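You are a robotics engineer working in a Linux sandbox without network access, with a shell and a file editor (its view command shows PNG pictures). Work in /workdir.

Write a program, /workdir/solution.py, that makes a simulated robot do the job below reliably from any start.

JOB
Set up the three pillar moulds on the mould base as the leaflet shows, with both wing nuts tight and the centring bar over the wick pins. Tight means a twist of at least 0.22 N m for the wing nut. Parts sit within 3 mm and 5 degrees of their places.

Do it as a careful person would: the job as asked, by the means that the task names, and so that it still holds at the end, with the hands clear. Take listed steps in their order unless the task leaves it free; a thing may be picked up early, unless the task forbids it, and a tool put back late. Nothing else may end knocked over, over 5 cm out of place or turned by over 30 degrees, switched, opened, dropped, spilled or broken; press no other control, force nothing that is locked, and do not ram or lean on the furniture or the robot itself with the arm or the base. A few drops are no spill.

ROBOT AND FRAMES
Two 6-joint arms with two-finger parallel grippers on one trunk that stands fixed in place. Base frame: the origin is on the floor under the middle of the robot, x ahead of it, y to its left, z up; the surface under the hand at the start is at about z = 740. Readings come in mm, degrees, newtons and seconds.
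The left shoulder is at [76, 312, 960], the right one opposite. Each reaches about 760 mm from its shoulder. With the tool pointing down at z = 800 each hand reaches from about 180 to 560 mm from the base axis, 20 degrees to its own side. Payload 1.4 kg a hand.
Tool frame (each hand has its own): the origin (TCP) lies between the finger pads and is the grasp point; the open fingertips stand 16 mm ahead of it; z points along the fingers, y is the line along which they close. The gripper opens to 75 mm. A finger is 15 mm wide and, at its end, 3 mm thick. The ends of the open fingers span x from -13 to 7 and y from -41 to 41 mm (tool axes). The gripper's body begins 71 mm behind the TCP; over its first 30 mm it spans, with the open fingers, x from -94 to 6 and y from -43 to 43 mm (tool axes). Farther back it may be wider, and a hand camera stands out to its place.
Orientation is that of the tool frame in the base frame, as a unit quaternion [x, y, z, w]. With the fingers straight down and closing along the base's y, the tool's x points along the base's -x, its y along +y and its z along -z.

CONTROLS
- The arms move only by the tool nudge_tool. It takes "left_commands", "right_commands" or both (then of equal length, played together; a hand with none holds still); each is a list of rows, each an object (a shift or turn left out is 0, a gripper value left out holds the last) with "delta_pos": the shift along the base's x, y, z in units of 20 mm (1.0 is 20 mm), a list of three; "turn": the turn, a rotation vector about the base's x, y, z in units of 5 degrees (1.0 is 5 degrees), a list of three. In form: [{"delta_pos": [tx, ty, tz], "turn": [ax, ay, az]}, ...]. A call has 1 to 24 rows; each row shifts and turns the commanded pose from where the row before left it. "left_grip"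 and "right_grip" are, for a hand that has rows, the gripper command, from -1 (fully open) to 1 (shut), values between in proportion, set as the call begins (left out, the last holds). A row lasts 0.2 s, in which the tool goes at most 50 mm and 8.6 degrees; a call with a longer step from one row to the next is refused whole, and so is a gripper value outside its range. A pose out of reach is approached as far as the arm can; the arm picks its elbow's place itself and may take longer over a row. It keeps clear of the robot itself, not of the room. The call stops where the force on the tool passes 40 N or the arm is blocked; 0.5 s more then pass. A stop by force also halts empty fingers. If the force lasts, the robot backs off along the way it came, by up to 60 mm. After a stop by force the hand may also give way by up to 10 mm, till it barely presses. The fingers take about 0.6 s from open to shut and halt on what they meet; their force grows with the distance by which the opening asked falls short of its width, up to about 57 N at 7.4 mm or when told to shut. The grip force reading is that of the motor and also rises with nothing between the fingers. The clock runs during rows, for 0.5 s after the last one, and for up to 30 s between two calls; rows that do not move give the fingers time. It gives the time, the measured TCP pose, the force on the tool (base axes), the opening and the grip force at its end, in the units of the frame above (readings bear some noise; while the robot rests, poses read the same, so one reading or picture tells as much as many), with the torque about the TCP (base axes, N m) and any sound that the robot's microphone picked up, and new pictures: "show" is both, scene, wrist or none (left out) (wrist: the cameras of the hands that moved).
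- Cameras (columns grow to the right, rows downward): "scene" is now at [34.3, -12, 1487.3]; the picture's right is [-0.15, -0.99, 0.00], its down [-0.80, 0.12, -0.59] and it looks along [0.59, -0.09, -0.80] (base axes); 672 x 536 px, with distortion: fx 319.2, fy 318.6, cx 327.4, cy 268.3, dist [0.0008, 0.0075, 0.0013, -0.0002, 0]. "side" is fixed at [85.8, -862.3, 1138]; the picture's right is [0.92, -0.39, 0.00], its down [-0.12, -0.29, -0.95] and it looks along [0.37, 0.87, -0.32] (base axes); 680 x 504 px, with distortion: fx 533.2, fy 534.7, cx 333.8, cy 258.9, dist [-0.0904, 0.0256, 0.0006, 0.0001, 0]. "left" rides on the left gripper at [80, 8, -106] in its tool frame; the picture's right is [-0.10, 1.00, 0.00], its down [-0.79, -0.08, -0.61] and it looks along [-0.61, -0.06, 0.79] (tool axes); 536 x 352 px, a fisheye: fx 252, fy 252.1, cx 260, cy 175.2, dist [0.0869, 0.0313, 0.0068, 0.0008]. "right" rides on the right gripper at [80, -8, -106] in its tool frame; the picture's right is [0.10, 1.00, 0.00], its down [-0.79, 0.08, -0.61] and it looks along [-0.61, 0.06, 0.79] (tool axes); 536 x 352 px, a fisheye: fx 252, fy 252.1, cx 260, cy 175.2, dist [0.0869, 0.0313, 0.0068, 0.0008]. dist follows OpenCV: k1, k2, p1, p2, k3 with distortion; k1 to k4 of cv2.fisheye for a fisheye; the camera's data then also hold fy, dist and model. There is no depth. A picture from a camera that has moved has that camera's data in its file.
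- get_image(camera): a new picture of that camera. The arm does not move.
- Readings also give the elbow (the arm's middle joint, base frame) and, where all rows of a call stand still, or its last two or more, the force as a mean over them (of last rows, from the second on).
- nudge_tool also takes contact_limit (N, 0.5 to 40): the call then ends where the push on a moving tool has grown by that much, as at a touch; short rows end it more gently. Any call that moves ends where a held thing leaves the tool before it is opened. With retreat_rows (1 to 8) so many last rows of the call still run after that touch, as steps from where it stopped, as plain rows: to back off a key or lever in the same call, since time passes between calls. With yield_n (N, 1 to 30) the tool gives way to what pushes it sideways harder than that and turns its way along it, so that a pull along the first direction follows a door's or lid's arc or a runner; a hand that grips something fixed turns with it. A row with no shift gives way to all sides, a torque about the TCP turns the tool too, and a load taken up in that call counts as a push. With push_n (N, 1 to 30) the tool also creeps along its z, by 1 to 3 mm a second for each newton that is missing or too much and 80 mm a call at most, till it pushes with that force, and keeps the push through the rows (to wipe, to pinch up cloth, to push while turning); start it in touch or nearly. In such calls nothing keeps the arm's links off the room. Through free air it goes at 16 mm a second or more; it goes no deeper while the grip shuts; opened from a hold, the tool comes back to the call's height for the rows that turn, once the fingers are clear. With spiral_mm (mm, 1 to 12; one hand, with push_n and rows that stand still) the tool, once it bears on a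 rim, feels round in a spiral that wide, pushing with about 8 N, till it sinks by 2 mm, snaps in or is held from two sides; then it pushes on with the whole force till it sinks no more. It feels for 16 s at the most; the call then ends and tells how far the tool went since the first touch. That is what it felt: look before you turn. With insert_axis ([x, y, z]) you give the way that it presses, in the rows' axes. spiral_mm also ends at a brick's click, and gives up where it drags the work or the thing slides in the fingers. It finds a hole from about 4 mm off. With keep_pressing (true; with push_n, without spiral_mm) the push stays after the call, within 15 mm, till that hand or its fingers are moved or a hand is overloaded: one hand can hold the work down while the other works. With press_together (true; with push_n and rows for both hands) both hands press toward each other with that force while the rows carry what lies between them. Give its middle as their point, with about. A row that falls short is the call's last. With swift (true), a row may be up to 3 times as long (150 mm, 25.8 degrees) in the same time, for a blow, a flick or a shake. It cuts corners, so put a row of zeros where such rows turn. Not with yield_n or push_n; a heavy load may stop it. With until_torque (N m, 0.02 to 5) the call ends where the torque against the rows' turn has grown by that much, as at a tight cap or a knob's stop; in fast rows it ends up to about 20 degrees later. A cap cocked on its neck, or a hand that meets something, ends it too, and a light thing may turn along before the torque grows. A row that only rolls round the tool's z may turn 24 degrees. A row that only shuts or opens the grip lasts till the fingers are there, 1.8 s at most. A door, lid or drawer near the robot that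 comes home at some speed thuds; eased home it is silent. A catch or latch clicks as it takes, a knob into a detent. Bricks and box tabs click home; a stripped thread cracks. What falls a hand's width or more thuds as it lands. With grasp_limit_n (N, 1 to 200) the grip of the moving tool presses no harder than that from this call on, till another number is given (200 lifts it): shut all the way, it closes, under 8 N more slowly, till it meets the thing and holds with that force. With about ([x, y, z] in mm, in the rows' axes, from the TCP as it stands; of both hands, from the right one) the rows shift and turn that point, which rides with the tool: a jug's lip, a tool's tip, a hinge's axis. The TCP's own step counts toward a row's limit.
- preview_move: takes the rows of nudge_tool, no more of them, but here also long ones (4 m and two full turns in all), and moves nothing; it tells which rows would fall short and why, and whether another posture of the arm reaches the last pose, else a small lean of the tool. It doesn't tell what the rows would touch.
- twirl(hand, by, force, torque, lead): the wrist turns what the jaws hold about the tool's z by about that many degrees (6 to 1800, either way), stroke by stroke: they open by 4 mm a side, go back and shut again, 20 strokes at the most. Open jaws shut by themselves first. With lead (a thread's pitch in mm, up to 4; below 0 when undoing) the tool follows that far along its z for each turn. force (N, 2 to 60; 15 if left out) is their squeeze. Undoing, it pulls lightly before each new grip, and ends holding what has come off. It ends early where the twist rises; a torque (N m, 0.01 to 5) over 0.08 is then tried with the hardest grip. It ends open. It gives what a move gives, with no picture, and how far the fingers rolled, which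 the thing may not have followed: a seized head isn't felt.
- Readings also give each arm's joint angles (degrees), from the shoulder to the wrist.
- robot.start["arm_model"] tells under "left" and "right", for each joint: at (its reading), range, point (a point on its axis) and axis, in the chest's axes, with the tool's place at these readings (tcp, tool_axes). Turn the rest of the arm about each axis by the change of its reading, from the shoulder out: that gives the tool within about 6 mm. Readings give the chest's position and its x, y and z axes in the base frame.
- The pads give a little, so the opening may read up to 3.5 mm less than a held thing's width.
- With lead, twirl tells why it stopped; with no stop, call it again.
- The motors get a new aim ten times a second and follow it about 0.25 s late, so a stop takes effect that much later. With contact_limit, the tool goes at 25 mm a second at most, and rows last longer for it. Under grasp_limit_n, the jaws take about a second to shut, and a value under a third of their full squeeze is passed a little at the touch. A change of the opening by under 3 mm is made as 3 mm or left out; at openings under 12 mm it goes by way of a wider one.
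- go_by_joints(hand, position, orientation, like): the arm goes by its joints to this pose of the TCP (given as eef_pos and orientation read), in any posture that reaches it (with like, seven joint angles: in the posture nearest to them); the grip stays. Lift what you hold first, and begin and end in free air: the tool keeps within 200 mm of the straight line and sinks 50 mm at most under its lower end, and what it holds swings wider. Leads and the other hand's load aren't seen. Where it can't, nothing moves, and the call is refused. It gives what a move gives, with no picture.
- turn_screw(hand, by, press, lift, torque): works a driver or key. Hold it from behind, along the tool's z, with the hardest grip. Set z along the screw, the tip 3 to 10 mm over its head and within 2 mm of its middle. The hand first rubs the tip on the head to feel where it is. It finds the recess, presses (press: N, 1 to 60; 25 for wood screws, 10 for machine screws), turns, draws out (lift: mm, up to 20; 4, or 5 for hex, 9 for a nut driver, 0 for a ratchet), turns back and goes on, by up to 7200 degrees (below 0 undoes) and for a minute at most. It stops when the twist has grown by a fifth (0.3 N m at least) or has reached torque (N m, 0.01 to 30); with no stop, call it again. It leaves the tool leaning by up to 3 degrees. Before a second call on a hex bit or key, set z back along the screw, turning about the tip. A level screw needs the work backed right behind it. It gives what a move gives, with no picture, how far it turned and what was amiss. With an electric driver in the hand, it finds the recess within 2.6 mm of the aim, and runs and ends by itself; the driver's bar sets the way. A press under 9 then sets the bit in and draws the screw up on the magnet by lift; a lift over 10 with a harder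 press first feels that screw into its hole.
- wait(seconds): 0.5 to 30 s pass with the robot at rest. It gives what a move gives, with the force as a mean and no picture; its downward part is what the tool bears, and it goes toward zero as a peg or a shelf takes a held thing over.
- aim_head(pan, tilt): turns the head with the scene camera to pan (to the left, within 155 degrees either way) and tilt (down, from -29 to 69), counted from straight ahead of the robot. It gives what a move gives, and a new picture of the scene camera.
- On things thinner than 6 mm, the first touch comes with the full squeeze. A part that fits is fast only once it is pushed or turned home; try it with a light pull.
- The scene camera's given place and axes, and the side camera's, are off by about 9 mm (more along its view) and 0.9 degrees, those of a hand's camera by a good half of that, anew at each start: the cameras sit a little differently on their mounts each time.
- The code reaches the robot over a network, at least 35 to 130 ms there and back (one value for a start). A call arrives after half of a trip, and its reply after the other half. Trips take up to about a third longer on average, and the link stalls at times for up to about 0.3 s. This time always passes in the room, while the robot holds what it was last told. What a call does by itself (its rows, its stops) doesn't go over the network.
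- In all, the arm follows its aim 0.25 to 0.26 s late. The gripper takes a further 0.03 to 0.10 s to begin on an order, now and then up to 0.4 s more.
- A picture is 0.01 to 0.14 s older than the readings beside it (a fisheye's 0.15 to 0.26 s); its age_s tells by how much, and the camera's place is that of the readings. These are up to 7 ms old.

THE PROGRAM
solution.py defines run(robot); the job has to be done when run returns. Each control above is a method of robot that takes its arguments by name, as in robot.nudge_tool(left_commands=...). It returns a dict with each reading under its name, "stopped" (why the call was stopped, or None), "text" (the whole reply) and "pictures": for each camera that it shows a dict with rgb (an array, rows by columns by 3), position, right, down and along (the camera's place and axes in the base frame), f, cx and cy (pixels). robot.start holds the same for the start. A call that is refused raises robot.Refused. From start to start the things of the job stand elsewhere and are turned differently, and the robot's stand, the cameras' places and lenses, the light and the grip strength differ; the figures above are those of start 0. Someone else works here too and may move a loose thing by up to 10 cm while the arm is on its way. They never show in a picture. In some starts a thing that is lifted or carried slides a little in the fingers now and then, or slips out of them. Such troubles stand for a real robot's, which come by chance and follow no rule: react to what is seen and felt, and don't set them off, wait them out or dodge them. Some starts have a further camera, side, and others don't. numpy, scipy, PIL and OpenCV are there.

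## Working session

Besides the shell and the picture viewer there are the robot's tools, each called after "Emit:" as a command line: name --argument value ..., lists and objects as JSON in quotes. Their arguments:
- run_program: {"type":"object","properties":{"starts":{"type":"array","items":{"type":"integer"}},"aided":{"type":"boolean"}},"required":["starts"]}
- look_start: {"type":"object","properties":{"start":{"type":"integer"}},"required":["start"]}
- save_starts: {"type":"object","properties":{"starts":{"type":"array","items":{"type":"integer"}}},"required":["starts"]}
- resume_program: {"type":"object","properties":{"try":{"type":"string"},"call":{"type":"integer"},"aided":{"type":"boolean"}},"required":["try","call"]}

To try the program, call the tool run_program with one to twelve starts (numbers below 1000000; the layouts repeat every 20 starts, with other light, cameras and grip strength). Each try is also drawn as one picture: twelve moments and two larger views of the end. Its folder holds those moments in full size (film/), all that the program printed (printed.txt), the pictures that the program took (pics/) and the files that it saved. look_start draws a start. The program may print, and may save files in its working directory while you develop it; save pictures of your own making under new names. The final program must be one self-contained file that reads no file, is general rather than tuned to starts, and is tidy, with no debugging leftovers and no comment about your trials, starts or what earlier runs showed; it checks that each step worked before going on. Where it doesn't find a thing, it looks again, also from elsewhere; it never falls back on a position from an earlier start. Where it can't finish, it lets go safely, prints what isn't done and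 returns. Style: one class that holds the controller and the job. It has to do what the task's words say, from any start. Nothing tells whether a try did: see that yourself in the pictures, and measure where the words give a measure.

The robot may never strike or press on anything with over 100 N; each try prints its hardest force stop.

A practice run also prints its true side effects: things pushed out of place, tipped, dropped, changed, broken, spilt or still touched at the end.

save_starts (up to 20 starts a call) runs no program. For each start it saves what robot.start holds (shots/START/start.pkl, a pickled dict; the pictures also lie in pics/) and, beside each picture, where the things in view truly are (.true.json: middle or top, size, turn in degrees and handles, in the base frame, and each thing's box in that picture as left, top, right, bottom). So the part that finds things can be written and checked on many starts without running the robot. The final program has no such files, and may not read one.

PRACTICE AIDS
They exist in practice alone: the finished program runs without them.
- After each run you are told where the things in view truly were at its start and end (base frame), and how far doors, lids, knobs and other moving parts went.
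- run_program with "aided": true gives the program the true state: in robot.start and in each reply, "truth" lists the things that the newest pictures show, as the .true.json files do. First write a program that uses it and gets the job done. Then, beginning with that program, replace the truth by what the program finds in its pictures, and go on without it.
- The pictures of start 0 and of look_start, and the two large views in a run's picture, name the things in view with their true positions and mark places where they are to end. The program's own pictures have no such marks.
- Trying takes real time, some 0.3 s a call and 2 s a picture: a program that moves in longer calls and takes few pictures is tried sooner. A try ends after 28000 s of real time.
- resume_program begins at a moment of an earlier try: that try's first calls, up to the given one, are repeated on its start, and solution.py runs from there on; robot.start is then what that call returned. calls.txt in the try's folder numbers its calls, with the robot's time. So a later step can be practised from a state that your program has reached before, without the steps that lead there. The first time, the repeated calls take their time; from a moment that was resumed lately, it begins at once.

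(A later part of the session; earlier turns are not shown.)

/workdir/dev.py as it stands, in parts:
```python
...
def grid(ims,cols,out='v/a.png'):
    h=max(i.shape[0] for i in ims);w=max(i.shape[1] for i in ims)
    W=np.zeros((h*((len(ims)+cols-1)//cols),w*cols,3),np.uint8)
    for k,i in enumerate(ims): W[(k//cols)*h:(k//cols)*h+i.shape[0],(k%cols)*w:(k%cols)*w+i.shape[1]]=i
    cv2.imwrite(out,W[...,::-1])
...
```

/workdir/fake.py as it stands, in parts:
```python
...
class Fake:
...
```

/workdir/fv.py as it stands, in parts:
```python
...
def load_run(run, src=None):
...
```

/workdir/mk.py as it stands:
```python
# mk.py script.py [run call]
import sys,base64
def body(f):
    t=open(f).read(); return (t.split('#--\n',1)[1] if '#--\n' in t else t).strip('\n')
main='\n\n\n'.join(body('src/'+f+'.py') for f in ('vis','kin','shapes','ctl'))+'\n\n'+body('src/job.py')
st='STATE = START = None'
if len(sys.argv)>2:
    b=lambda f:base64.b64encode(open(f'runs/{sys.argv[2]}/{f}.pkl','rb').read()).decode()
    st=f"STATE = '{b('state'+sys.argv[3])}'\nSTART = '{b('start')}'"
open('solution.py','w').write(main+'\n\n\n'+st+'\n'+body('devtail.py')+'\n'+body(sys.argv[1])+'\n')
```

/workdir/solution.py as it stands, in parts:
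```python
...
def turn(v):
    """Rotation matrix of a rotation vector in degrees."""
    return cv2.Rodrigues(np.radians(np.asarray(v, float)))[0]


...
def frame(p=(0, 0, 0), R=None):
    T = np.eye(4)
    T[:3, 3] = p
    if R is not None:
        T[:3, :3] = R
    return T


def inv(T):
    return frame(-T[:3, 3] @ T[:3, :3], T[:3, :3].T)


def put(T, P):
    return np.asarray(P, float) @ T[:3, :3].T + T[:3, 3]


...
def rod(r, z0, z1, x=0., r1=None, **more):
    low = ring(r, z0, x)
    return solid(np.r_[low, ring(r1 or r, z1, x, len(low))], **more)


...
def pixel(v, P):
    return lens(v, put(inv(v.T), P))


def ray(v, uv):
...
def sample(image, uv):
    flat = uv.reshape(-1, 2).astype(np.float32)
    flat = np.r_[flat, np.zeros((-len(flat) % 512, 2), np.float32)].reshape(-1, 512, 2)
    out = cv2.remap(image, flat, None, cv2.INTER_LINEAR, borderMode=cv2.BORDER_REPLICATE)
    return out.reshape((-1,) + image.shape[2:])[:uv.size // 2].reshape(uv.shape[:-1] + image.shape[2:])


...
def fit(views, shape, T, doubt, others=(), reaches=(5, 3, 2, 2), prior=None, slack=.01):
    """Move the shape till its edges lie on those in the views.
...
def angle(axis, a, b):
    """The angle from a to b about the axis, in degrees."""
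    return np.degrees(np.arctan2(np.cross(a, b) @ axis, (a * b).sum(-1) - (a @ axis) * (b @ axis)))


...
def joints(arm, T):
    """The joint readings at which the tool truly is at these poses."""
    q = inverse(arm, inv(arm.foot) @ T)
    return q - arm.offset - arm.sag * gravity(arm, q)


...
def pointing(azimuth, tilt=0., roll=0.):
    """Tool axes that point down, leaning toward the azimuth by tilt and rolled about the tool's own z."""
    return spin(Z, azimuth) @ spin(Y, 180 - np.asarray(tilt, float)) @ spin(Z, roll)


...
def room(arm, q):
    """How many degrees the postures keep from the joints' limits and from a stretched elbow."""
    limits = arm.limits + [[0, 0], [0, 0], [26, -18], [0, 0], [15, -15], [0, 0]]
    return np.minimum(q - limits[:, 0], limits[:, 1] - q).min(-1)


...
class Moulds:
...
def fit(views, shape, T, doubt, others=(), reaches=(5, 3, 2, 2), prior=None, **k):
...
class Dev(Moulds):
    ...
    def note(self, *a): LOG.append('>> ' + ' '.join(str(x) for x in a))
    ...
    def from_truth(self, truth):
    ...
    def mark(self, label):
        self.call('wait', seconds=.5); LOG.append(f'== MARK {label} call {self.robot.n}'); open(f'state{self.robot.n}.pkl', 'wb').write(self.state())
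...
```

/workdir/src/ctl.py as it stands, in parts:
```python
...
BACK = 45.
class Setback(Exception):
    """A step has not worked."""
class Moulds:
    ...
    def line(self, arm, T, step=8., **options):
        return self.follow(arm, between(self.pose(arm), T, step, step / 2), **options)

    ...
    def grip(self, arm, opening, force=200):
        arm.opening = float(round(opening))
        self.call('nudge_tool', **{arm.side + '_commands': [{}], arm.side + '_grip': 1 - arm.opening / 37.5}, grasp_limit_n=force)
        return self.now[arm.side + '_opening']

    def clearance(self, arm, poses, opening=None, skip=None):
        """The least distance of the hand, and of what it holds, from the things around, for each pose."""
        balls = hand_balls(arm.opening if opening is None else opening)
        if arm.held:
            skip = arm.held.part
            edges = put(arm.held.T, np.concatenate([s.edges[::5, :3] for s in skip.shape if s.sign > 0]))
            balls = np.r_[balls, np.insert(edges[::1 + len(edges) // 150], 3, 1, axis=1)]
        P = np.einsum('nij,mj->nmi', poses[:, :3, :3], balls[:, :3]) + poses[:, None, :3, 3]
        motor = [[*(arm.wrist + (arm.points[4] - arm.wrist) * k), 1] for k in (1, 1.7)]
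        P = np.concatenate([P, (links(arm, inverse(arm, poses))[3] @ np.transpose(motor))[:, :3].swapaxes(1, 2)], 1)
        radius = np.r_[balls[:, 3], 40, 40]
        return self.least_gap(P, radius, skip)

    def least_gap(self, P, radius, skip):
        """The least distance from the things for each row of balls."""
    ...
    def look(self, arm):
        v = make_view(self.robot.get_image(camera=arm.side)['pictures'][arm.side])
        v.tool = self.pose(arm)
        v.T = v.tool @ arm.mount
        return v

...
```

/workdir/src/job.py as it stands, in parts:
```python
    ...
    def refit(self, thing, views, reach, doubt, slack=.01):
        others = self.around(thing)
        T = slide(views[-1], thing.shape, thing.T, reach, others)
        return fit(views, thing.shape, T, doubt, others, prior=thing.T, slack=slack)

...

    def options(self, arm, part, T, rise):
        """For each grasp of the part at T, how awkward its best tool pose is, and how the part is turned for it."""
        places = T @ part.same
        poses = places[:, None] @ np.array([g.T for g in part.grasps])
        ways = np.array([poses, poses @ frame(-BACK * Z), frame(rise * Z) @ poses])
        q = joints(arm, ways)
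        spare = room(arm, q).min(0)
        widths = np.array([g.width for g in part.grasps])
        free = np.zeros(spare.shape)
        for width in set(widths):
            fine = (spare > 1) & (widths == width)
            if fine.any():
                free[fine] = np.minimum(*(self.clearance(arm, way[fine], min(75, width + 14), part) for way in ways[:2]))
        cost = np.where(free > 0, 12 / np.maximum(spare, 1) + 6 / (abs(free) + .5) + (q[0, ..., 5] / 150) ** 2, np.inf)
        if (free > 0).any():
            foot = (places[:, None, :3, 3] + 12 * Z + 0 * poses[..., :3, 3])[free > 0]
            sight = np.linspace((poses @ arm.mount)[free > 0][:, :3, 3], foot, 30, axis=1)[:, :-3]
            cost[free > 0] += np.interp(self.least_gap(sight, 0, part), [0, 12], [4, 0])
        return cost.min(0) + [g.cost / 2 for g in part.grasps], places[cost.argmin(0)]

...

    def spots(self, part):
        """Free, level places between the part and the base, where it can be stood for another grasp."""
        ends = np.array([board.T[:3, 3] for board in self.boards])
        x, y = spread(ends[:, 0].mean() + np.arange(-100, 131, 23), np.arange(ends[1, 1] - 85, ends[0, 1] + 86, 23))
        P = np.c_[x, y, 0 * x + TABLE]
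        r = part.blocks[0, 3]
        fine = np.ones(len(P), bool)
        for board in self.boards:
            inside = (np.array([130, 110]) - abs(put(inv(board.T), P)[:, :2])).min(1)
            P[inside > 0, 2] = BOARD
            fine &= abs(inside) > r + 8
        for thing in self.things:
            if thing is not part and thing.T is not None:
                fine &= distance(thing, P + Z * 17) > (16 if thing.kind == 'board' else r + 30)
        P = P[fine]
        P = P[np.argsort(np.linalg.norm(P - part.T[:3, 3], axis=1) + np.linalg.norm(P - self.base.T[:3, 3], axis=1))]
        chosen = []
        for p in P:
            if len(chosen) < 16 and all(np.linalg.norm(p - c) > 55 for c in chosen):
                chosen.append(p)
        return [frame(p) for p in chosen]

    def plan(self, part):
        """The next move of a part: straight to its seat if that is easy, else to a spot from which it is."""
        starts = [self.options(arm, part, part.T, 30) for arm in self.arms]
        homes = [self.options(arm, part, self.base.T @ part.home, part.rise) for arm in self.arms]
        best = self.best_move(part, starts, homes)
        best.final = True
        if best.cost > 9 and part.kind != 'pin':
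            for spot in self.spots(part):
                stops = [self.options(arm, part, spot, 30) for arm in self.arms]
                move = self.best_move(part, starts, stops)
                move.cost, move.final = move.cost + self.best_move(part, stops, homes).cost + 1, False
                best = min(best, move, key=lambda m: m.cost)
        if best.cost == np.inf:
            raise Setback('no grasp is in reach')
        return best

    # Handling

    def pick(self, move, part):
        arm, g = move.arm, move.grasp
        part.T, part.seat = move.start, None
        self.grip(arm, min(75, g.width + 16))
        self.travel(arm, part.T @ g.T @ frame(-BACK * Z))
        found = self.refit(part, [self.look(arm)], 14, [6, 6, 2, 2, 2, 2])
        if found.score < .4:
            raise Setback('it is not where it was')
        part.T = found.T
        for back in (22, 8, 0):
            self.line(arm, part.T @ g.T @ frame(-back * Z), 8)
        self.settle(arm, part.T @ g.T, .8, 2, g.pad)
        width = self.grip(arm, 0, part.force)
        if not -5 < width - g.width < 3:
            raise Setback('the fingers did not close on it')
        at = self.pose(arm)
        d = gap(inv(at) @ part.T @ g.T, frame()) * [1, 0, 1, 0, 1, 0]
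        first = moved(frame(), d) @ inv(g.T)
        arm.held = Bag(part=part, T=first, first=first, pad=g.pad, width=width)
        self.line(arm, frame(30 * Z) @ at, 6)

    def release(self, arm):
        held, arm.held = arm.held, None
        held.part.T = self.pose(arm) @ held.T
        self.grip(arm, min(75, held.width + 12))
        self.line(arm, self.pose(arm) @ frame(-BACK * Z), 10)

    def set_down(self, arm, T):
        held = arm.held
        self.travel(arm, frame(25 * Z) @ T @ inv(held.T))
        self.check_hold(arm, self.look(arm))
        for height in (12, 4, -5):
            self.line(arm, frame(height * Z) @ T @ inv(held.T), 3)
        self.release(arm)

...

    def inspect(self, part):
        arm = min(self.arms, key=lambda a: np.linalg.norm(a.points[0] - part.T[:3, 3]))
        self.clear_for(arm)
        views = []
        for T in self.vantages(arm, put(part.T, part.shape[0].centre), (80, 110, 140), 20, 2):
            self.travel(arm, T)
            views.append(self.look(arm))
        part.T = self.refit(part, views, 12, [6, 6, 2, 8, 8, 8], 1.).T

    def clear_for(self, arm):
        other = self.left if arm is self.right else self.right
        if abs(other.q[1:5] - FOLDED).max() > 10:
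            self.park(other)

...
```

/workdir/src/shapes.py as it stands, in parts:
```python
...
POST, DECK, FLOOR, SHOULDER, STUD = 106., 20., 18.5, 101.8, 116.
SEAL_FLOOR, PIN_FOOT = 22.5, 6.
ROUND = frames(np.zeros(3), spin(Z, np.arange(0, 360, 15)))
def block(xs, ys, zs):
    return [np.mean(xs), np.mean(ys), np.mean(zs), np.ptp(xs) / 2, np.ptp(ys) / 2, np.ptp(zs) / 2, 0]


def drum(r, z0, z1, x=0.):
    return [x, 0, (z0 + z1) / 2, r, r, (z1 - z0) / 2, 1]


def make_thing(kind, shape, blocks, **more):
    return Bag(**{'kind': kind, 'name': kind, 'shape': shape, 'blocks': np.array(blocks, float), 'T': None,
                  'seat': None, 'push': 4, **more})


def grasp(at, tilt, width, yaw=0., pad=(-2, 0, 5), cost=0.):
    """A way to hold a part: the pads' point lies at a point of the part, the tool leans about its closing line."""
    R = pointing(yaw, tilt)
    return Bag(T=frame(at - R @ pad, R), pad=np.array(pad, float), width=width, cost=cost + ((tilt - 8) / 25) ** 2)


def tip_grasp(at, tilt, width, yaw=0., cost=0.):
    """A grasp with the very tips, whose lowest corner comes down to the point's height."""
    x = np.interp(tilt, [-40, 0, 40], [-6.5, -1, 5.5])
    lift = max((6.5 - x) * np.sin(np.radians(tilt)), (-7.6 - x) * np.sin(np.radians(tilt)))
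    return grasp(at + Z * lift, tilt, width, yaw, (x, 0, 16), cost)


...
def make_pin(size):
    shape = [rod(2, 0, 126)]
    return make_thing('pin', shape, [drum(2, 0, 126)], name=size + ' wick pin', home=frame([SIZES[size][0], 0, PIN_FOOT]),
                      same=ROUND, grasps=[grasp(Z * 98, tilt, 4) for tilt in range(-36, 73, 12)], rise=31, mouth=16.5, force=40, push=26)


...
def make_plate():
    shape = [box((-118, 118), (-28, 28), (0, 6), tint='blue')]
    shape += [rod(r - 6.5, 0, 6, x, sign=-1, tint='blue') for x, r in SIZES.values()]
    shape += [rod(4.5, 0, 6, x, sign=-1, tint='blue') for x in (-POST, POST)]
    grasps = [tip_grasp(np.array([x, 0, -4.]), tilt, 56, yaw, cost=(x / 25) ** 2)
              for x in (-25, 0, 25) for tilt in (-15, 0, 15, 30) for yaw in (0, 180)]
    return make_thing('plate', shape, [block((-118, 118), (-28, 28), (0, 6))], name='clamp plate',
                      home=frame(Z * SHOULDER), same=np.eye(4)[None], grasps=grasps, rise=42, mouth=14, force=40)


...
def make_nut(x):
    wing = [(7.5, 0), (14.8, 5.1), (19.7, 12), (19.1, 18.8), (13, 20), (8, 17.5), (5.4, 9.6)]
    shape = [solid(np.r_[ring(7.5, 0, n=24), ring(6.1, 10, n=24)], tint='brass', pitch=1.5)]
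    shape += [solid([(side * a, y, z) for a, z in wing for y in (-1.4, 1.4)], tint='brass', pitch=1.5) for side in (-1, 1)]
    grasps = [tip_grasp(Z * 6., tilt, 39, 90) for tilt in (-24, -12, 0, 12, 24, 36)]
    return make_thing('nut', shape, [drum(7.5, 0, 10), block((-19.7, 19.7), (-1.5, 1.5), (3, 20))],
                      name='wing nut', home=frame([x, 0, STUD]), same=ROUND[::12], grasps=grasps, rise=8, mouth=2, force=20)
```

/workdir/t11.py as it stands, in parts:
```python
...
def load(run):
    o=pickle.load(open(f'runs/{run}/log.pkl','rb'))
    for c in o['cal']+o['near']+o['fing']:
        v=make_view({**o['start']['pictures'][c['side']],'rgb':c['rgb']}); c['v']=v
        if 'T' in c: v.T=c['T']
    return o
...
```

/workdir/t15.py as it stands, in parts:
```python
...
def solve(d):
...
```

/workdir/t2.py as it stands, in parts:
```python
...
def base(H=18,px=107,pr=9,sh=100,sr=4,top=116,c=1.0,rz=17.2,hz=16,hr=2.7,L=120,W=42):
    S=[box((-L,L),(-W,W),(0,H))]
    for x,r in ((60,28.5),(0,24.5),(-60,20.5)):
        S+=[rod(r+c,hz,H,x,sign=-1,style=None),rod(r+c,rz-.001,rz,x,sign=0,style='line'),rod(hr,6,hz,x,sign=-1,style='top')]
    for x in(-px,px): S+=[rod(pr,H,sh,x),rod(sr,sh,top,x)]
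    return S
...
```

View /workdir/runs/019_start1/film.png

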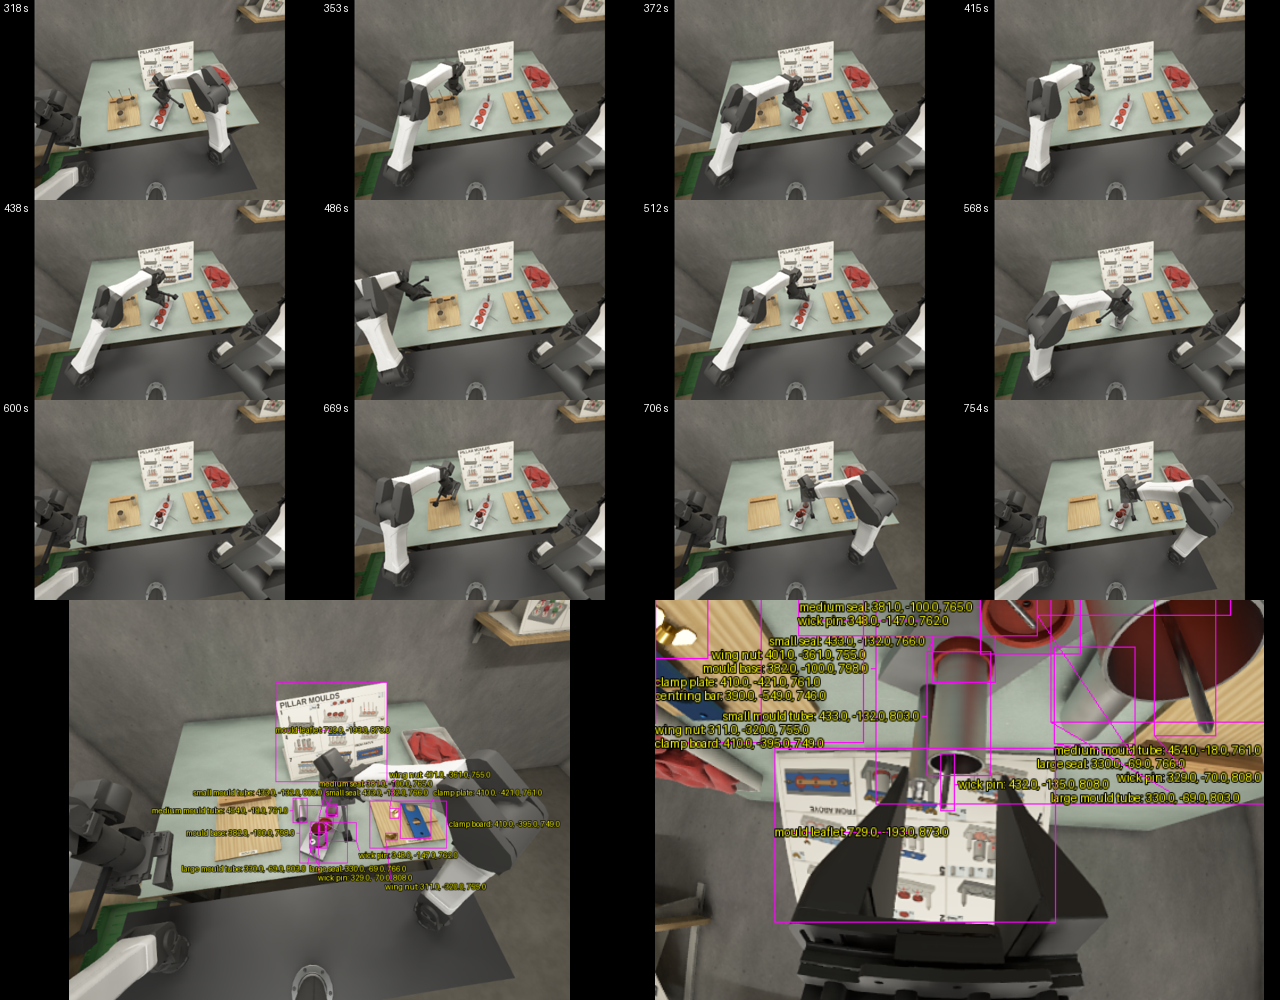

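```bash
cd /workdir && sed -n '/MARK large wick/,/MARK small wick/p' runs/019_start1/log.txt | grep -E "fit#|PLAN|grasp_limit|^1[6-7][0-9] " | cut -c1-150 | head -60; python fv.py 019_start1 4 320 2 4 6 11 13 15 2n 13n
```

```text
160 325.0 nudge r n20  [ 118.  -398.3  993.4] F[ 0.7 -0.5  1. ] o16.1 
161 328.4 nudge l n14  [512.4 121.5 921.1] F[-1.6  1.2  0. ] o15.4 
163 333.8 nudge l n23  [451.5 195.8 885.2] F[0.4 0.4 1.9] o15.4 
   fit#0 large wick pin pic[162, 164] score 0.77 seen 349 d [ 1.5 -0.3 -1.3  1.1 -0.3 -4.2]
>> PLAN large wick pin left cost 4.6 final True grasp 2 [538.5 108.7 749.7] [330.8 -69.4 746. ]
165 334.9 nudge l n1 {'left_grip': 0.4666666666666667, 'grasp_limit_n': 200} [451.4 196.  884.8] F[-0.6 -1.3  0.5] o20.5 
166 340.4 nudge l n24  [507.7 151.5 901.5] F[-1.9 -0.3 -1.1] o20.5 
167 344.1 nudge l n16  [532.8  99.4 894.3] F[ 0.5 -0.1  1.7] o20.5 
   fit#1 large wick pin pic[168] score 0.43 seen 92 d [-2.1  0.5 -0.1 -0.4 -0.7  0. ]
169 345.9 nudge l n5  [530.5 102.7 868.2] F[ 1.7 -2.   0.5] o20.5 
170 347.2 nudge l n4  [535.5 106.2 858.5] F[-0.2 -0.8  0.5] o20.5 
171 348.6 nudge l n4  [537.6 107.  849.1] F[-1.8 -0.5  1. ] o20.5 
172 349.8 nudge l n3  [535.7 106.6 849.7] F[ 4.3 -1.7  1.5] o20.5 
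173 351.0 nudge l n1 {'left_grip': 1.0, 'grasp_limit_n': 40} [536.5 107.7 849.4] F[ 2.9 -3.2  1.1] o2.5 
174 353.2 nudge l n8  [534.9 109.4 876. ] F[ 0.5 -0.4 -0.6] o2.8 
175 358.8 nudge l n24  [324.3   2.1 988.5] F[ 5.4 -3.3  2.1] o2.8 
176 361.7 nudge l n11  [330.3 -70.7 895.7] F[ 0.9 -0.7  0. ] o2.8 
177 362.9 nudge l n3  [328.2 -73.  888.6] F[ 1.4 -0.5  0. ] o2.8 
   fit#2 large wick pin pic[178] score 0.48 seen 50 d [ 2.  -0.3  0.5  0.1  1.   0. ]
   fit#3 base pic[178] score 0.67 seen 1286 d [-0.5 -0.2  0.2  0.1 -0.5 -0.1]
179 364.4 nudge l n4  [325.7 -72.3 870.4] F[ 0.  -0.6 -0.2] o2.8 
   fit#4 large wick pin pic[181] score 0.39 seen 53 d [ 3.   0.1  0.8 -0.1  1.5 -0. ]
   fit#5 base pic[181] score 0.64 seen 1361 d [-0.5 -0.   0.2  0.  -0.1 -0. ]
   fit#6 large wick pin pic[200] score 0.00 seen 0 d [ 2.  -0.3  0.5  0.1  1.   0. ]
   fit#7 base pic[200] score 0.67 seen 1682 d [-1.  -0.5 -0.5 -0.1  0.3  0.1]
201 391.0 nudge l n1 {'left_grip': 0.6266666666666667, 'grasp_limit_n': 200} [326.  -74.  817.9] F[ 0.1 -0.1 -0.8] o13.8 
   fit#8 large wick pin pic[203] score 0.59 seen 70 d [ 0.2 -0.5  0.  -0.2 -0.2 -0. ]
   fit#9 medium wick pin pic[206, 208] score 0.82 seen 325 d [ 3.1  1.3 -1.2  1.1 -2.   8. ]
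>> PLAN medium wick pin left cost 4.5 final True grasp 2 [537.1 179.3 749.8] [ 379.8 -101.7  745.8]
209 404.0 nudge l n1 {'left_grip': 0.4666666666666667, 'grasp_limit_n': 200} [438.6 255.2 892.5] F[-0.9 -0.5 -0.6] o19.8 
   fit#10 medium wick pin pic[212] score 0.65 seen 91 d [-1.4  2.4  0.1  0.3  0.8  0. ]
218 421.9 nudge l n1 {'left_grip': 1.0, 'grasp_limit_n': 40} [534.9 180.  847.8] F[-1.1  0.4 -0.3] o3.0 
   fit#11 medium wick pin pic[224] score 0.49 seen 46 d [ 0.6  0.1  0.1 -0.   0.3 -0. ]
   fit#12 base pic[224] score 0.62 seen 1370 d [ 1.3  0.5  1.   0.3 -0.2 -0.1]
   fit#13 medium wick pin pic[227] score 0.59 seen 51 d [ 2.8  0.4  0.7 -0.2  1.4 -0.1]
   fit#14 base pic[227] score 0.61 seen 1456 d [-0.1  0.  -0.4 -0.   0.1  0.1]
   fit#15 medium wick pin pic[246] score 0.17 seen 26 d [ 0.1 -0.4  0.   0.2  0.1  0. ]
   fit#16 base pic[246] score 0.73 seen 1474 d [ 2.3  2.4  0.3 -0.1  0.1  0.3]
247 462.8 nudge l n1 {'left_grip': 0.6, 'grasp_limit_n': 200} [ 368.2 -115.6  847.8] F[-2.2  1.9  0.1] o15.0 
   fit#17 medium wick pin pic[249] score 0.36 seen 114 d [-1.7  1.3 -0.  -0.3  0.2  0. ]
```

View /workdir/v/a.png

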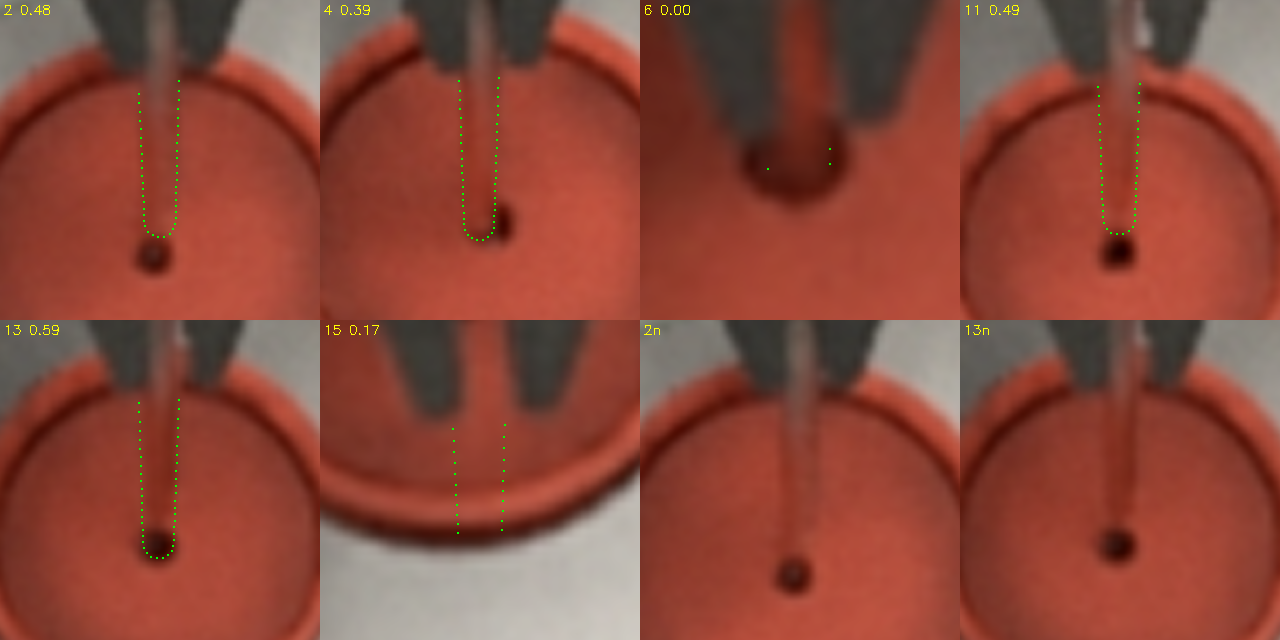

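```bash
cd /workdir && cat t18.py; cat > t22.py <<'E'
import solution as S, json, numpy as np
from fake import Fake
for i in range(20):
    f=Fake(i); m=S.Moulds(f)
    T=[t for cam in('scene','side') for t in (json.load(open(f'shots/{i}/pics/000_{cam}.true.json'))['things'] if __import__('os').path.exists(f'shots/{i}/pics/000_{cam}.true.json') else [])]
    b=next(t for t in T if t['name']=='mould base'); B=S.frame([*b['centre'][:2],740],S.turn(S.Z*b['yaw']))
    out=[]
    for x in(-106,106):
        p=S.put(B,[x,0,124]); row=[]
        for a in m.arms:
            az=S.angle(S.Z,S.X,p-a.points[0]); best=None
            for tilt in range(0,70,3):
                R=S.pointing(az,tilt); q=S.joints(a,S.frame(p-R@[0,0,10],R))
                if S.room(a,q)>1: best=tilt;break
            row.append('%s r%d t%s'%(a.side[0],np.linalg.norm((p-a.points[0])[:2]),best))
        out.append(' '.join(row))
    print(i,' | '.join(out))
print(m.right.points,m.right.limits,m.right.wrist,m.right.home[:3,3])
E
python t22.py
```

```text
from t17 import *
from scipy.ndimage import distance_transform_edt as edt
def nut(r0=7.5,r1=6,h=10,t=1.5,ax=6.5,az=1.5,bx=15,bz=6.5,cx=19.5,cz=13,dx=18.5,dz=18.5,ex=14,ez=20,fx=8.5,fz=15.5,gx=5.5,gz=9.5,t2=1.5):
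    W=[(ax,az,t),(bx,bz,t2),(cx,cz,t2),(dx,dz,t2),(ex,ez,t2),(fx,fz,t2),(gx,gz,t)]
    k=dict(tint='brass',pitch=1.5)
    return [solid(np.r_[ring(r0,0,n=24),ring(r1,h,n=24)],**k)]+[solid([(s*x,y*w,z) for x,z,w in W for y in(-1,1)],**k) for s in(-1,1)]
def search(vs,S,C):
    rays=[];fields=[]
    for v in vs:
        m=(v.tints['brass']>.68).astype(np.uint8); n,lab,st,cen=cv2.connectedComponentsWithStats(m)
        u=pixel(v,C); near=[i for i in range(1,n) if np.linalg.norm(cen[i]-u)<16*252/np.linalg.norm(v.T[:3,3]-C)]
        m=np.isin(lab,near); fields.append(edt(~m).astype(np.float32)); rays.append(ray(v,np.argwhere(m).mean(0)[::-1]))
    A=[np.eye(3)-np.outer(d,d) for d in rays]; C=np.linalg.solve(sum(A),sum(a@v.T[:3,3] for a,v in zip(A,vs)))
    P=np.concatenate([s.points[::1+(i==0)] for i,s in enumerate(S)])-[0,0,9.5]
    R=Rotation.random(4000,random_state=1).as_matrix()
    Q=np.einsum('nij,mj->nmi',R,P)+C
    cost=sum((sample(f,pixel(v,Q))**2).mean(1) for v,f in zip(vs,fields))
    fs=[fit(vs,S,frame(C,R[i])@frame([0,0,-9.5]),[3,3,3,15,15,15],reaches=(4,3,2,2)) for i in np.argsort(cost)[:5]]
    return max(fs,key=lambda f:f.score),[round(f.score,2) for f in fs]
if __name__=='__main__':
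    S=nut(); G=[]
    for vs,t in groups('wing nut'):
        f,sc=search(vs,S,np.array(t['centre'],float)); G.append([vs,f.T]); print(np.array(sc),put(f.T,[0,0,10]),t['centre'],'tilt',np.degrees(np.arccos(f.T[2,2])).round(),t['tilt'])
    import inspect
    p={k:v.default for k,v in inspect.signature(nut).parameters.items()}
    p=tune(nut,p,G,[3,3,3,10,10,10],its=8,reach=2,quiet=True,ps=.5)
    pickle.dump((p,[g[1] for g in G]),open('nutfit.pkl','wb'))
    show(G,nut(**p),6,230,18)
0 l r610 t33 r r482 t6 | l r484 t6 r r293 t0
1 l r614 t36 r r435 t0 | l r415 t0 r r345 t0
2 l r584 t30 r r504 t12 | l r427 t0 r r343 t0
3 l r740 t69 r r517 t15 | l r537 t18 r r378 t0
4 l r560 t24 r r317 t0 | l r572 t27 r r523 t15
5 l r563 t24 r r506 t12 | l r392 t0 r r365 t0
6 l r682 t51 r r488 t6 | l r520 t15 r r542 t21
7 l r542 t21 r r472 t3 | l r519 t15 r r260 t0
8 l r647 t42 r r409 t0 | l r535 t18 r r211 t0
9 l r754 tNone r r487 t6 | l r645 t42 r r275 t0
10 l r522 t15 r r452 t0 | l r718 t60 r r456 t0
11 l r646 t42 r r489 t9 | l r459 t0 r r351 t0
12 l r595 t30 r r334 t0 | l r686 t51 r r546 t21
13 l r511 t12 r r250 t0 | l r428 t0 r r450 t0
14 l r434 t0 r r341 t0 | l r631 t39 r r447 t0
15 l r475 t3 r r381 t0 | l r676 t51 r r504 t12
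16 l r537 t18 r r355 t0 | l r351 t0 r r457 t0
17 l r491 t9 r r393 t0 | l r600 t33 r r600 t33
18 l r592 t30 r r506 t12 | l r417 t0 r r363 t0
19 l r364 t0 r r455 t0 | l r528 t15 r r624 t36
[[  60.  -300.1  919.1]
 [  80.  -300.2  960. ]
 [ 199.1 -300.6 1195.6]
 [ 441.  -301.6 1124.2]
 [ 480.5 -301.8 1050.2]
 [ 441.  -301.7 1014.9]] [[-148.  173.]
 [ -88.  118.]
 [   2.  175.]
 [ -88.   88.]
 [   2.  178.]
 [-118.  118.]] [ 441.  -301.6 1050.2] [ 396.9 -302.2  884. ]
```

```bash
cd /workdir && python - <<'E'
s=open('src/shapes.py').read()
s=s.replace('22.5, 6.','22.5, 5.')
s=s.replace("grasps=[grasp(Z * 98, tilt, 4) for tilt in range(-36, 73, 12)], rise=31, mouth=16.5, force=40, push=26)",
 "grasps=grasps, rise=31, mouth=17.5, force=200, push=22)").replace("    shape = [rod(2, 0, 126)]\n","    shape = [rod(2, 0, 126)]\n    grasps = [grasp(Z * z, tilt, 4, cost=(z - 70) / 8) for tilt in range(6, 67, 10) for z in (70, 85, 100)]\n")
s=s.replace("""              for x in (-25, 0, 25) for tilt in (-15, 0, 15, 30) for yaw in (0, 180)]
""","""              for x in (-25, 0, 25) for tilt in (-15, 0, 15, 30) for yaw in (0, 180)]
    grasps += [tip_grasp(np.array([27.85, 0, -3.]), tilt, 23, yaw, cost=-2) for tilt in (-12, 0, 12, 24) for yaw in (90, 270)]
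""").replace("yaw, cost=(x / 25) ** 2)","yaw, cost=2 + (x / 25) ** 2)").replace("yaw, cost=-2)","yaw)")
a=s.index("    grasps = [tip_grasp(Z * 6., tilt, 39, 90)")
s=s[:a]+'''    grasps = [tip_grasp(Z * 7., tilt, 39, 90) for tilt in (-12, 0, 15, 27, 38, 48)]
    for side in (-1, 1):
        rest = frame(R=turn(X * 116 * side)) 
        for tilt in (-35, -30, -15, 0, 15, 30, 42, 47):
            g = tip_grasp(put(rest, Z * 15) - 3 * Z, tilt, 39, 90)
            g.T, g.touch, g.cost = inv(rest) @ g.T, True, g.cost / 3
            grasps.append(g)
    return make_thing('nut', shape, [drum(7.5, 0, 10), block((-19.7, 19.7), (-1.5, 1.5), (3, 20))],
                      name='wing nut', home=frame([x, 0, STUD]), same=ROUND[::12], grasps=grasps, rise=12, mouth=2, force=25)
'''
s=s.replace("width=width, cost=cost","width=width, touch=False, cost=cost")
open('src/shapes.py','w').write(s)

s=open('src/job.py').read()
a=s.index('    def options('); b=s.index('    def spots(')
s=s[:a]+'''    def options(self, arm, part, places, rise, gape):
        """For each place and grasp, how awkward the best tool pose is, and how the part is turned for it."""
        places = places[:, None] @ part.same
        poses = places[:, :, None] @ np.array([g.T for g in part.grasps])
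        cost = np.full(poses.shape[:3], np.inf)
        for k, g in enumerate(part.grasps):
            at = np.nonzero((poses[:, :, k, 2, 2] < -.05) & (abs(poses[:, :, k, 2, 1]) < .6))
            ways = poses[:, :, k][at]
            ways = np.array([ways, ways @ frame(-BACK * Z), frame(rise * Z) @ ways])
            q = joints(arm, ways)
            spare = room(arm, q).min(0)
            fine = spare > 1
            if fine.any():
                at, ways = tuple(i[fine] for i in at), ways[:2, fine]
                free = np.minimum(*(self.clearance(arm, way, min(75, g.width + gape), part, g.touch) for way in ways))
                sight = np.linspace((ways[0] @ arm.mount)[:, :3, 3], places[at][:, :3, 3] + 12 * Z, 30, axis=1)[:, :-3]
                cost[..., k][at] = np.where(free > 0, 12 / spare[fine] + 6 / (abs(free) + .5) + (q[0, fine, 5] / 150) ** 2 + g.cost / 2
                                            + np.interp(self.least_gap(sight, 0, part), [0, 12], [4, 0]), np.inf)
        return cost.min(1), places[np.arange(len(places))[:, None], cost.argmin(1)]

    def choices(self, part, places, rise, gape=16):
        """The options of both arms, indexed by arm, place and grasp."""
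        return [np.array(a) for a in zip(*(self.options(arm, part, np.array(places), rise, gape) for arm in self.arms))]

    def rested(self, part, spots, lean, yaws):
        """Poses of the part set down on the spots, leaning by so much about its x."""
        T = frame(R=turn(X * lean))
        points = put(T, np.concatenate([s.points for s in part.shape]))
        T = frame(-np.r_[points[:, :2].mean(0), points[:, 2].min()]) @ T
        return (np.array(spots)[:, None] @ ROUND[::24 // yaws] @ T).reshape(-1, 4, 4)

'''+s[b:]
a=s.index('    def plan('); b=s.index('    # Handling')
s=s[:a]+'''    def plan(self, part):
        """The next move of a part: straight to its goal if that is easy, else to a spot from which it is."""
        start, taken = self.choices(part, [part.T], 30)
        lying = abs(part.T[2, 2]) < .8
        spots = self.spots(part)
        if lying and part.kind == 'nut':
            goals = np.concatenate([self.rested(part, spots[:8], lean, 12) for lean in (24, 31, 37)])
            goal, left = self.choices(part, goals, 30)
            goal += np.interp(goals[:, 2, 2], [.8, .91], [6, 0])[:, None]
        else:
            goal, left = self.choices(part, [self.base.T @ part.home], part.rise, 7)
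        cost = start + goal
        final = not (lying and part.kind == 'nut')
        if cost.min() > (9 if final else 22) and part.kind != 'pin' and spots:
            stops = [self.rested(part, spots, 0, 24 if part.kind in ('plate', 'bar', 'nut') else 1)] if final else []
            if lying:
                stops.append(self.rested(part, spots[:8], 90 if part.kind == 'tube' else 116, 12))
            stop, staged = self.choices(part, np.concatenate(stops), 30)
            staging = start + stop + (stop + goal.min(1, keepdims=True)).min((0, 2))[:, None] + 1
            if staging.min() < cost.min():
                cost, left, final = staging, staged, False
        if cost.min() == np.inf:
            raise Setback('no grasp is in reach')
        i, j, k = np.unravel_index(cost.argmin(), cost.shape)
        return Bag(cost=cost.min(), arm=self.arms[i], grasp=part.grasps[k], start=taken[i, 0, k], end=left[i, j, k], final=final)

'''+s[b:]
s=s.replace("        width = self.grip(arm, 0, part.force)\n","        if g.touch:\n            self.line(arm, frame(-3 * Z) @ part.T @ g.T)\n        width = self.grip(arm, 0, part.force)\n")
s=s.replace("self.grip(arm, min(75, held.width + 12))","self.grip(arm, np.clip(held.width + 9, 14, 75))")
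s=s.replace("        part.T = self.refit(part, views, 12, [6, 6, 2, 8, 8, 8], 1.).T\n","        part.T = (self.tumble(part, views) if part.kind == 'nut' else self.refit(part, views, 12, [6, 6, 2, 8, 8, 8], 1.)).T\n")
s=s.replace("    def inspect(",'''    def tumble(self, part, views):
        """Find how a nut lies, by trying all ways against its silhouettes."""
        middle, rays, fields = put(part.T, Z * 9.5), [], []
        for v in views:
            _, labels, _, centres = cv2.connectedComponentsWithStats((v.tints['brass'] > .68).astype(np.uint8))
            near = np.linalg.norm(centres - pixel(v, middle), axis=1) < 20 * v.f[0] / np.linalg.norm(v.T[:3, 3] - middle)
            mask = np.isin(labels, 1 + np.flatnonzero(near[1:]))
            if mask.sum() < 30:
                raise Setback('it is not where it was')
            fields.append(cv2.distanceTransform(1 - mask.astype(np.uint8), cv2.DIST_L2, 5))
            rays.append(ray(v, np.argwhere(mask).mean(0)[::-1]))
        across = [np.eye(3) - np.outer(d, d) for d in rays]
        middle = np.linalg.solve(sum(across), sum(a @ v.T[:3, 3] for a, v in zip(across, views)))
        corners = np.concatenate([s.points[::1 + len(s.points) // 20] for s in part.shape]) - Z * 9.5
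        R = Rotation.random(4000, random_state=1).as_matrix()
        cost = sum((sample(f, pixel(v, corners @ R.swapaxes(1, 2) + middle)) ** 2).mean(1) for v, f in zip(views, fields))
        return max((fit(views, part.shape, frame(middle, R[i]) @ frame(-Z * 9.5), [3, 3, 3, 15, 15, 15], reaches=(4, 3, 2, 2), slack=1.)
                    for i in np.argsort(cost)[:6]), key=lambda f: f.score)

    def inspect(''')
open('src/job.py','w').write(s)
s=open('src/ctl.py').read()
s=s.replace("def clearance(self, arm, poses, opening=None, skip=None):","def clearance(self, arm, poses, opening=None, skip=None, touch=False):")
s=s.replace("        if arm.held:\n            skip = arm.held.part","        if touch:\n            balls = balls - np.outer(np.interp(balls[:, 2], [-15, 5], [0, 4]), [0, 0, 0, 1])\n        if arm.held:\n            skip = arm.held.part")
open('src/ctl.py','w').write(s)
E
cat > s6.py <<'E'
def script(m):
    tr=lambda p:[(t['centre'],t['yaw'],t['tilt']) for t in m.truth if t['name']==p.name]
    for p in m.nuts:
        for i in range(3):
            m.inspect(p); m.note('NUT', put(p.T,Z*10), np.degrees(np.arccos(p.T[2,2])).round(), tr(p))
            if p.T[2,2]>.9: break
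            mv=m.plan(p); m.note('tilts', *[np.degrees(np.arccos(x)).round() for x in (-(mv.start@mv.grasp.T)[2,2], -(mv.end@mv.grasp.T)[2,2], mv.end[2,2])])
            m.clear_for(mv.arm); m.pick(mv,p); m.look(mv.arm); m.note('held',tr(p)); m.set_down(mv.arm,mv.end); m.look(mv.arm); m.note('put',tr(p))
        m.mark('nut')
E
cat > t23.py <<'E'
import solution as S, json, numpy as np, time, sys
from fake import Fake
def truthful(i):
    f=Fake(i); m=S.Dev(f); tr={}
    for cam in('scene','side','left','right'):
        try:
            for t in json.load(open(f'shots/{i}/pics/000_{cam}.true.json'))['things']: tr[t['name'],tuple(t['centre'])]=t
        except FileNotFoundError: pass
    m.from_truth(list(tr.values())); return m
if __name__=='__main__':
  m=truthful(1); p=m.nuts[0]
  for yaw in range(0,360,45):
    p.T=S.frame([401,-361,749])@S.frame(R=S.turn(S.Z*yaw))@m.rested(p,[S.frame()],116,1)[0]; m.nuts[1].T=None; m.plate.T=None
    t=time.time()
    try:
        mv=m.plan(p); print(yaw,mv.arm.side,round(mv.cost,1),mv.end[:3,3],[np.degrees(np.arccos(x)).round() for x in (-(mv.start@mv.grasp.T)[2,2], -(mv.end@mv.grasp.T)[2,2], mv.end[2,2])],round(time.time()-t,1))
    except S.Setback as e: print(yaw,e)
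E
python mk.py s6.py && python t23.py
```

```text
0 right 11.8 [ 398.5 -324.9  759. ] [np.float64(0.0), np.float64(0.0), np.float64(116.0)] 1.5
45 right 11.9 [ 326.1 -325.8  759. ] [np.float64(15.0), np.float64(15.0), np.float64(116.0)] 1.7
90 right 11.9 [ 326.1 -325.8  759. ] [np.float64(15.0), np.float64(15.0), np.float64(116.0)] 1.5
135 right 11.1 [ 392.9 -315.1  753.5] [np.float64(30.0), np.float64(49.0), np.float64(37.0)] 1.0
180 right 7.3 [ 393.2 -315.6  752.9] [np.float64(35.0), np.float64(50.0), np.float64(31.0)] 1.1
225 right 8.0 [ 326.1 -315.1  752.9] [np.float64(47.0), np.float64(38.0), np.float64(31.0)] 1.0
270 right 11.0 [ 470.  -322.4  759. ] [np.float64(15.0), np.float64(15.0), np.float64(116.0)] 1.5
315 right 7.2 [ 326.1 -315.1  752.9] [np.float64(47.0), np.float64(38.0), np.float64(31.0)] 1.1
```

```bash
cd /workdir && python mk.py s6.py 012_start1 55
```

```text
(no output)
```

Emit:
resume_program --try "012_start1" --call 55 --aided true

```text
start 1: the program ran to its end; ended at 122 s after 4 calls; force stops 0; side effects: none; picture: runs/020_start1/film.png
truly, at the start (base frame, mm): mould base middle [382.0, -100.0, 798.0], turned 148.0 degrees; small seal middle [303.0, 169.0, 753.0], turned 103.0 degrees; wick pin middle [530.0, 248.0, 814.0], turned -87.0 degrees; small mould tube middle [485.0, 94.0, 789.0], turned -42.0 degrees; medium seal middle [338.0, 63.0, 755.0], turned 87.0 degrees; wick pin middle [534.0, 178.0, 814.0], turned -87.0 degrees; medium mould tube middle [381.0, 174.0, 789.0], turned 97.0 degrees; large seal middle [311.0, 246.0, 755.0], turned 29.0 degrees; wick pin middle [537.0, 109.0, 814.0], turned -87.0 degrees; large mould tube middle [474.0, 181.0, 789.0], turned 33.0 degrees; clamp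 plate middle [410.0, -421.0, 761.0], turned 0.0 degrees; centring bar middle [390.0, -549.0, 746.0], turned -169.0 degrees; wing nut middle [311.0, -320.0, 755.0], turned 90.0 degrees; wing nut middle [401.0, -361.0, 755.0], turned -157.0 degrees; black bag middle [140.0, 766.0, 949.0], its own corners [[8.0, 570.0, 948.0], [271.0, 570.0, 951.0], [271.0, 970.0, 948.0], [8.0, 970.0, 948.0]], 100% lying open; clamp board middle [410.0, -395.0, 749.0], turned -90.0 degrees
truly, at the end (base frame, mm): mould base middle [382.0, -100.0, 798.0], turned 148.0 degrees; small seal middle [303.0, 169.0, 753.0], turned 103.0 degrees; wick pin middle [530.0, 248.0, 814.0], turned -87.0 degrees; small mould tube middle [485.0, 94.0, 789.0], turned -42.0 degrees; medium seal middle [338.0, 63.0, 755.0], turned 87.0 degrees; wick pin middle [534.0, 178.0, 814.0], turned -87.0 degrees; medium mould tube middle [381.0, 174.0, 789.0], turned 97.0 degrees; large seal middle [311.0, 246.0, 755.0], turned 29.0 degrees; wick pin middle [537.0, 109.0, 814.0], turned -87.0 degrees; large mould tube middle [474.0, 181.0, 789.0], turned 33.0 degrees; clamp plate middle [410.0, -421.0, 761.0], turned 0.0 degrees; centring bar middle [390.0, -549.0, 746.0], turned -169.0 degrees; wing nut middle [311.0, -320.0, 755.0], turned 90.0 degrees; wing nut middle [401.0, -361.0, 755.0], turned -157.0 degrees; clamp board middle [410.0, -395.0, 749.0], turned -90.0 degrees; seal board middle [442.0, 174.0, 755.0], turned -87.0 degrees
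le "solution.py", line 1130, in run
    script(m)
    ~~~~~~^^^
  File "solution.py", line 1141, in script
    mv=m.plan(p); m.note('tilts', *[np.degrees(np.arccos(x)).round() for x in (-(mv.start@mv.grasp.T)[2,2], -(mv.end@mv.grasp.T)[2,2], mv.end[2,2])])
  File "solution.py", line 1095, in plan
    m = self.last_move = super().plan(part); self.note('PLAN', part.name, m.arm.side, 'cost %.1f' % m.cost, 'final', m.final, 'grasp', next(i for i, g in enumerate(part.grasps) if g is m.grasp), m.start[:3, 3], m.end[:3, 3]); return m
                         ~~~~~~~~~~~~^^^^^^
  File "solution.py", line 929, in plan
    raise Setback('no grasp is in reach')
<run_path>.Setback: no grasp is in reach

calls 59 real 8
```

```bash
cd /workdir && cut -c1-170 runs/020_start1/log.txt; python fv.py 020_start1 4 250 0 1
```

```text
56 117.7 nudge r n11  [ 308.3 -312.8  828.1] F[-1.1 -0.5  0.9] o75.0 
58 121.8 nudge r n17  [ 250.1 -244.6  844.7] F[ 0.4 -0.6  0.3] o75.0 
   fit#0 wing nut pic[57, 59] score 0.30 seen 175 d [ 0.4 -0.2  0.3  1.1  4.9  8. ]
   fit#1 wing nut pic[57, 59] score 0.25 seen 189 d [ 1.  -0.1  1.  -5.4  3.6  4.4]
   fit#2 wing nut pic[57, 59] score 0.34 seen 169 d [-0.1  1.4 -0.1  8.1  0.6  6.6]
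   fit#3 wing nut pic[57, 59] score 0.34 seen 172 d [ 0.   2.   0.7 -4.4 -1.   4.5]
   fit#4 wing nut pic[57, 59] score 0.28 seen 186 d [ 0.1 -0.   0.5 -4.5 -3.6  0.1]
   fit#5 wing nut pic[57, 59] score 0.30 seen 195 d [-0.3  1.8  0.8  3.2 -6.6 -0.6]
>> NUT [ 310.8 -319.8  752.1] 94.0 [([311.0, -320.0, 755.0], 90.0, 116), ([401.0, -361.0, 755.0], -157.0, 116)]
```

View /workdir/v/a.png

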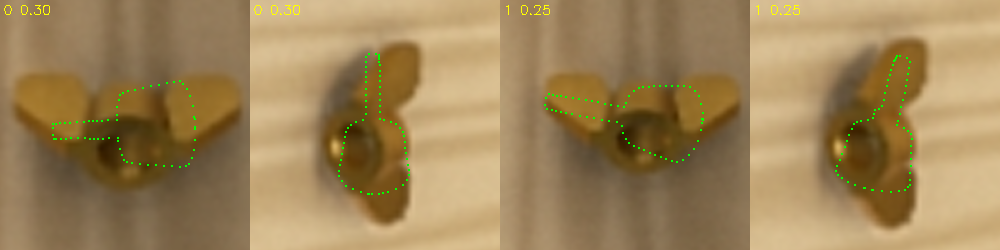

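```bash
cd /workdir && cat > t24.py <<'E'
from fv import *
S,m,F,view=load_run('020_start1'); f=F[0]; ims=[]
for n,side,T in f['views']:
    v=view(n,side,T); u=pixel(v,f['T'][:3,3]).astype(int); t=v.tints['brass']
    for im in (v.rgb, np.dstack([np.clip(t*200,0,255)]*3).astype(np.uint8), np.dstack([(t>.68)*255]*3).astype(np.uint8)):
        ims.append(cv2.resize(im[u[1]-70:u[1]+70,u[0]-70:u[0]+70],None,fx=2,fy=2))
    print(np.percentile(t[u[1]-70:u[1]+70,u[0]-70:u[0]+70],[10,50,90,97,99]))
grid(ims,3)
E
python t24.py
```

```text
[0.  0.4 0.4 0.9 0.9]
[0.  0.3 0.4 0.6 0.9]
```

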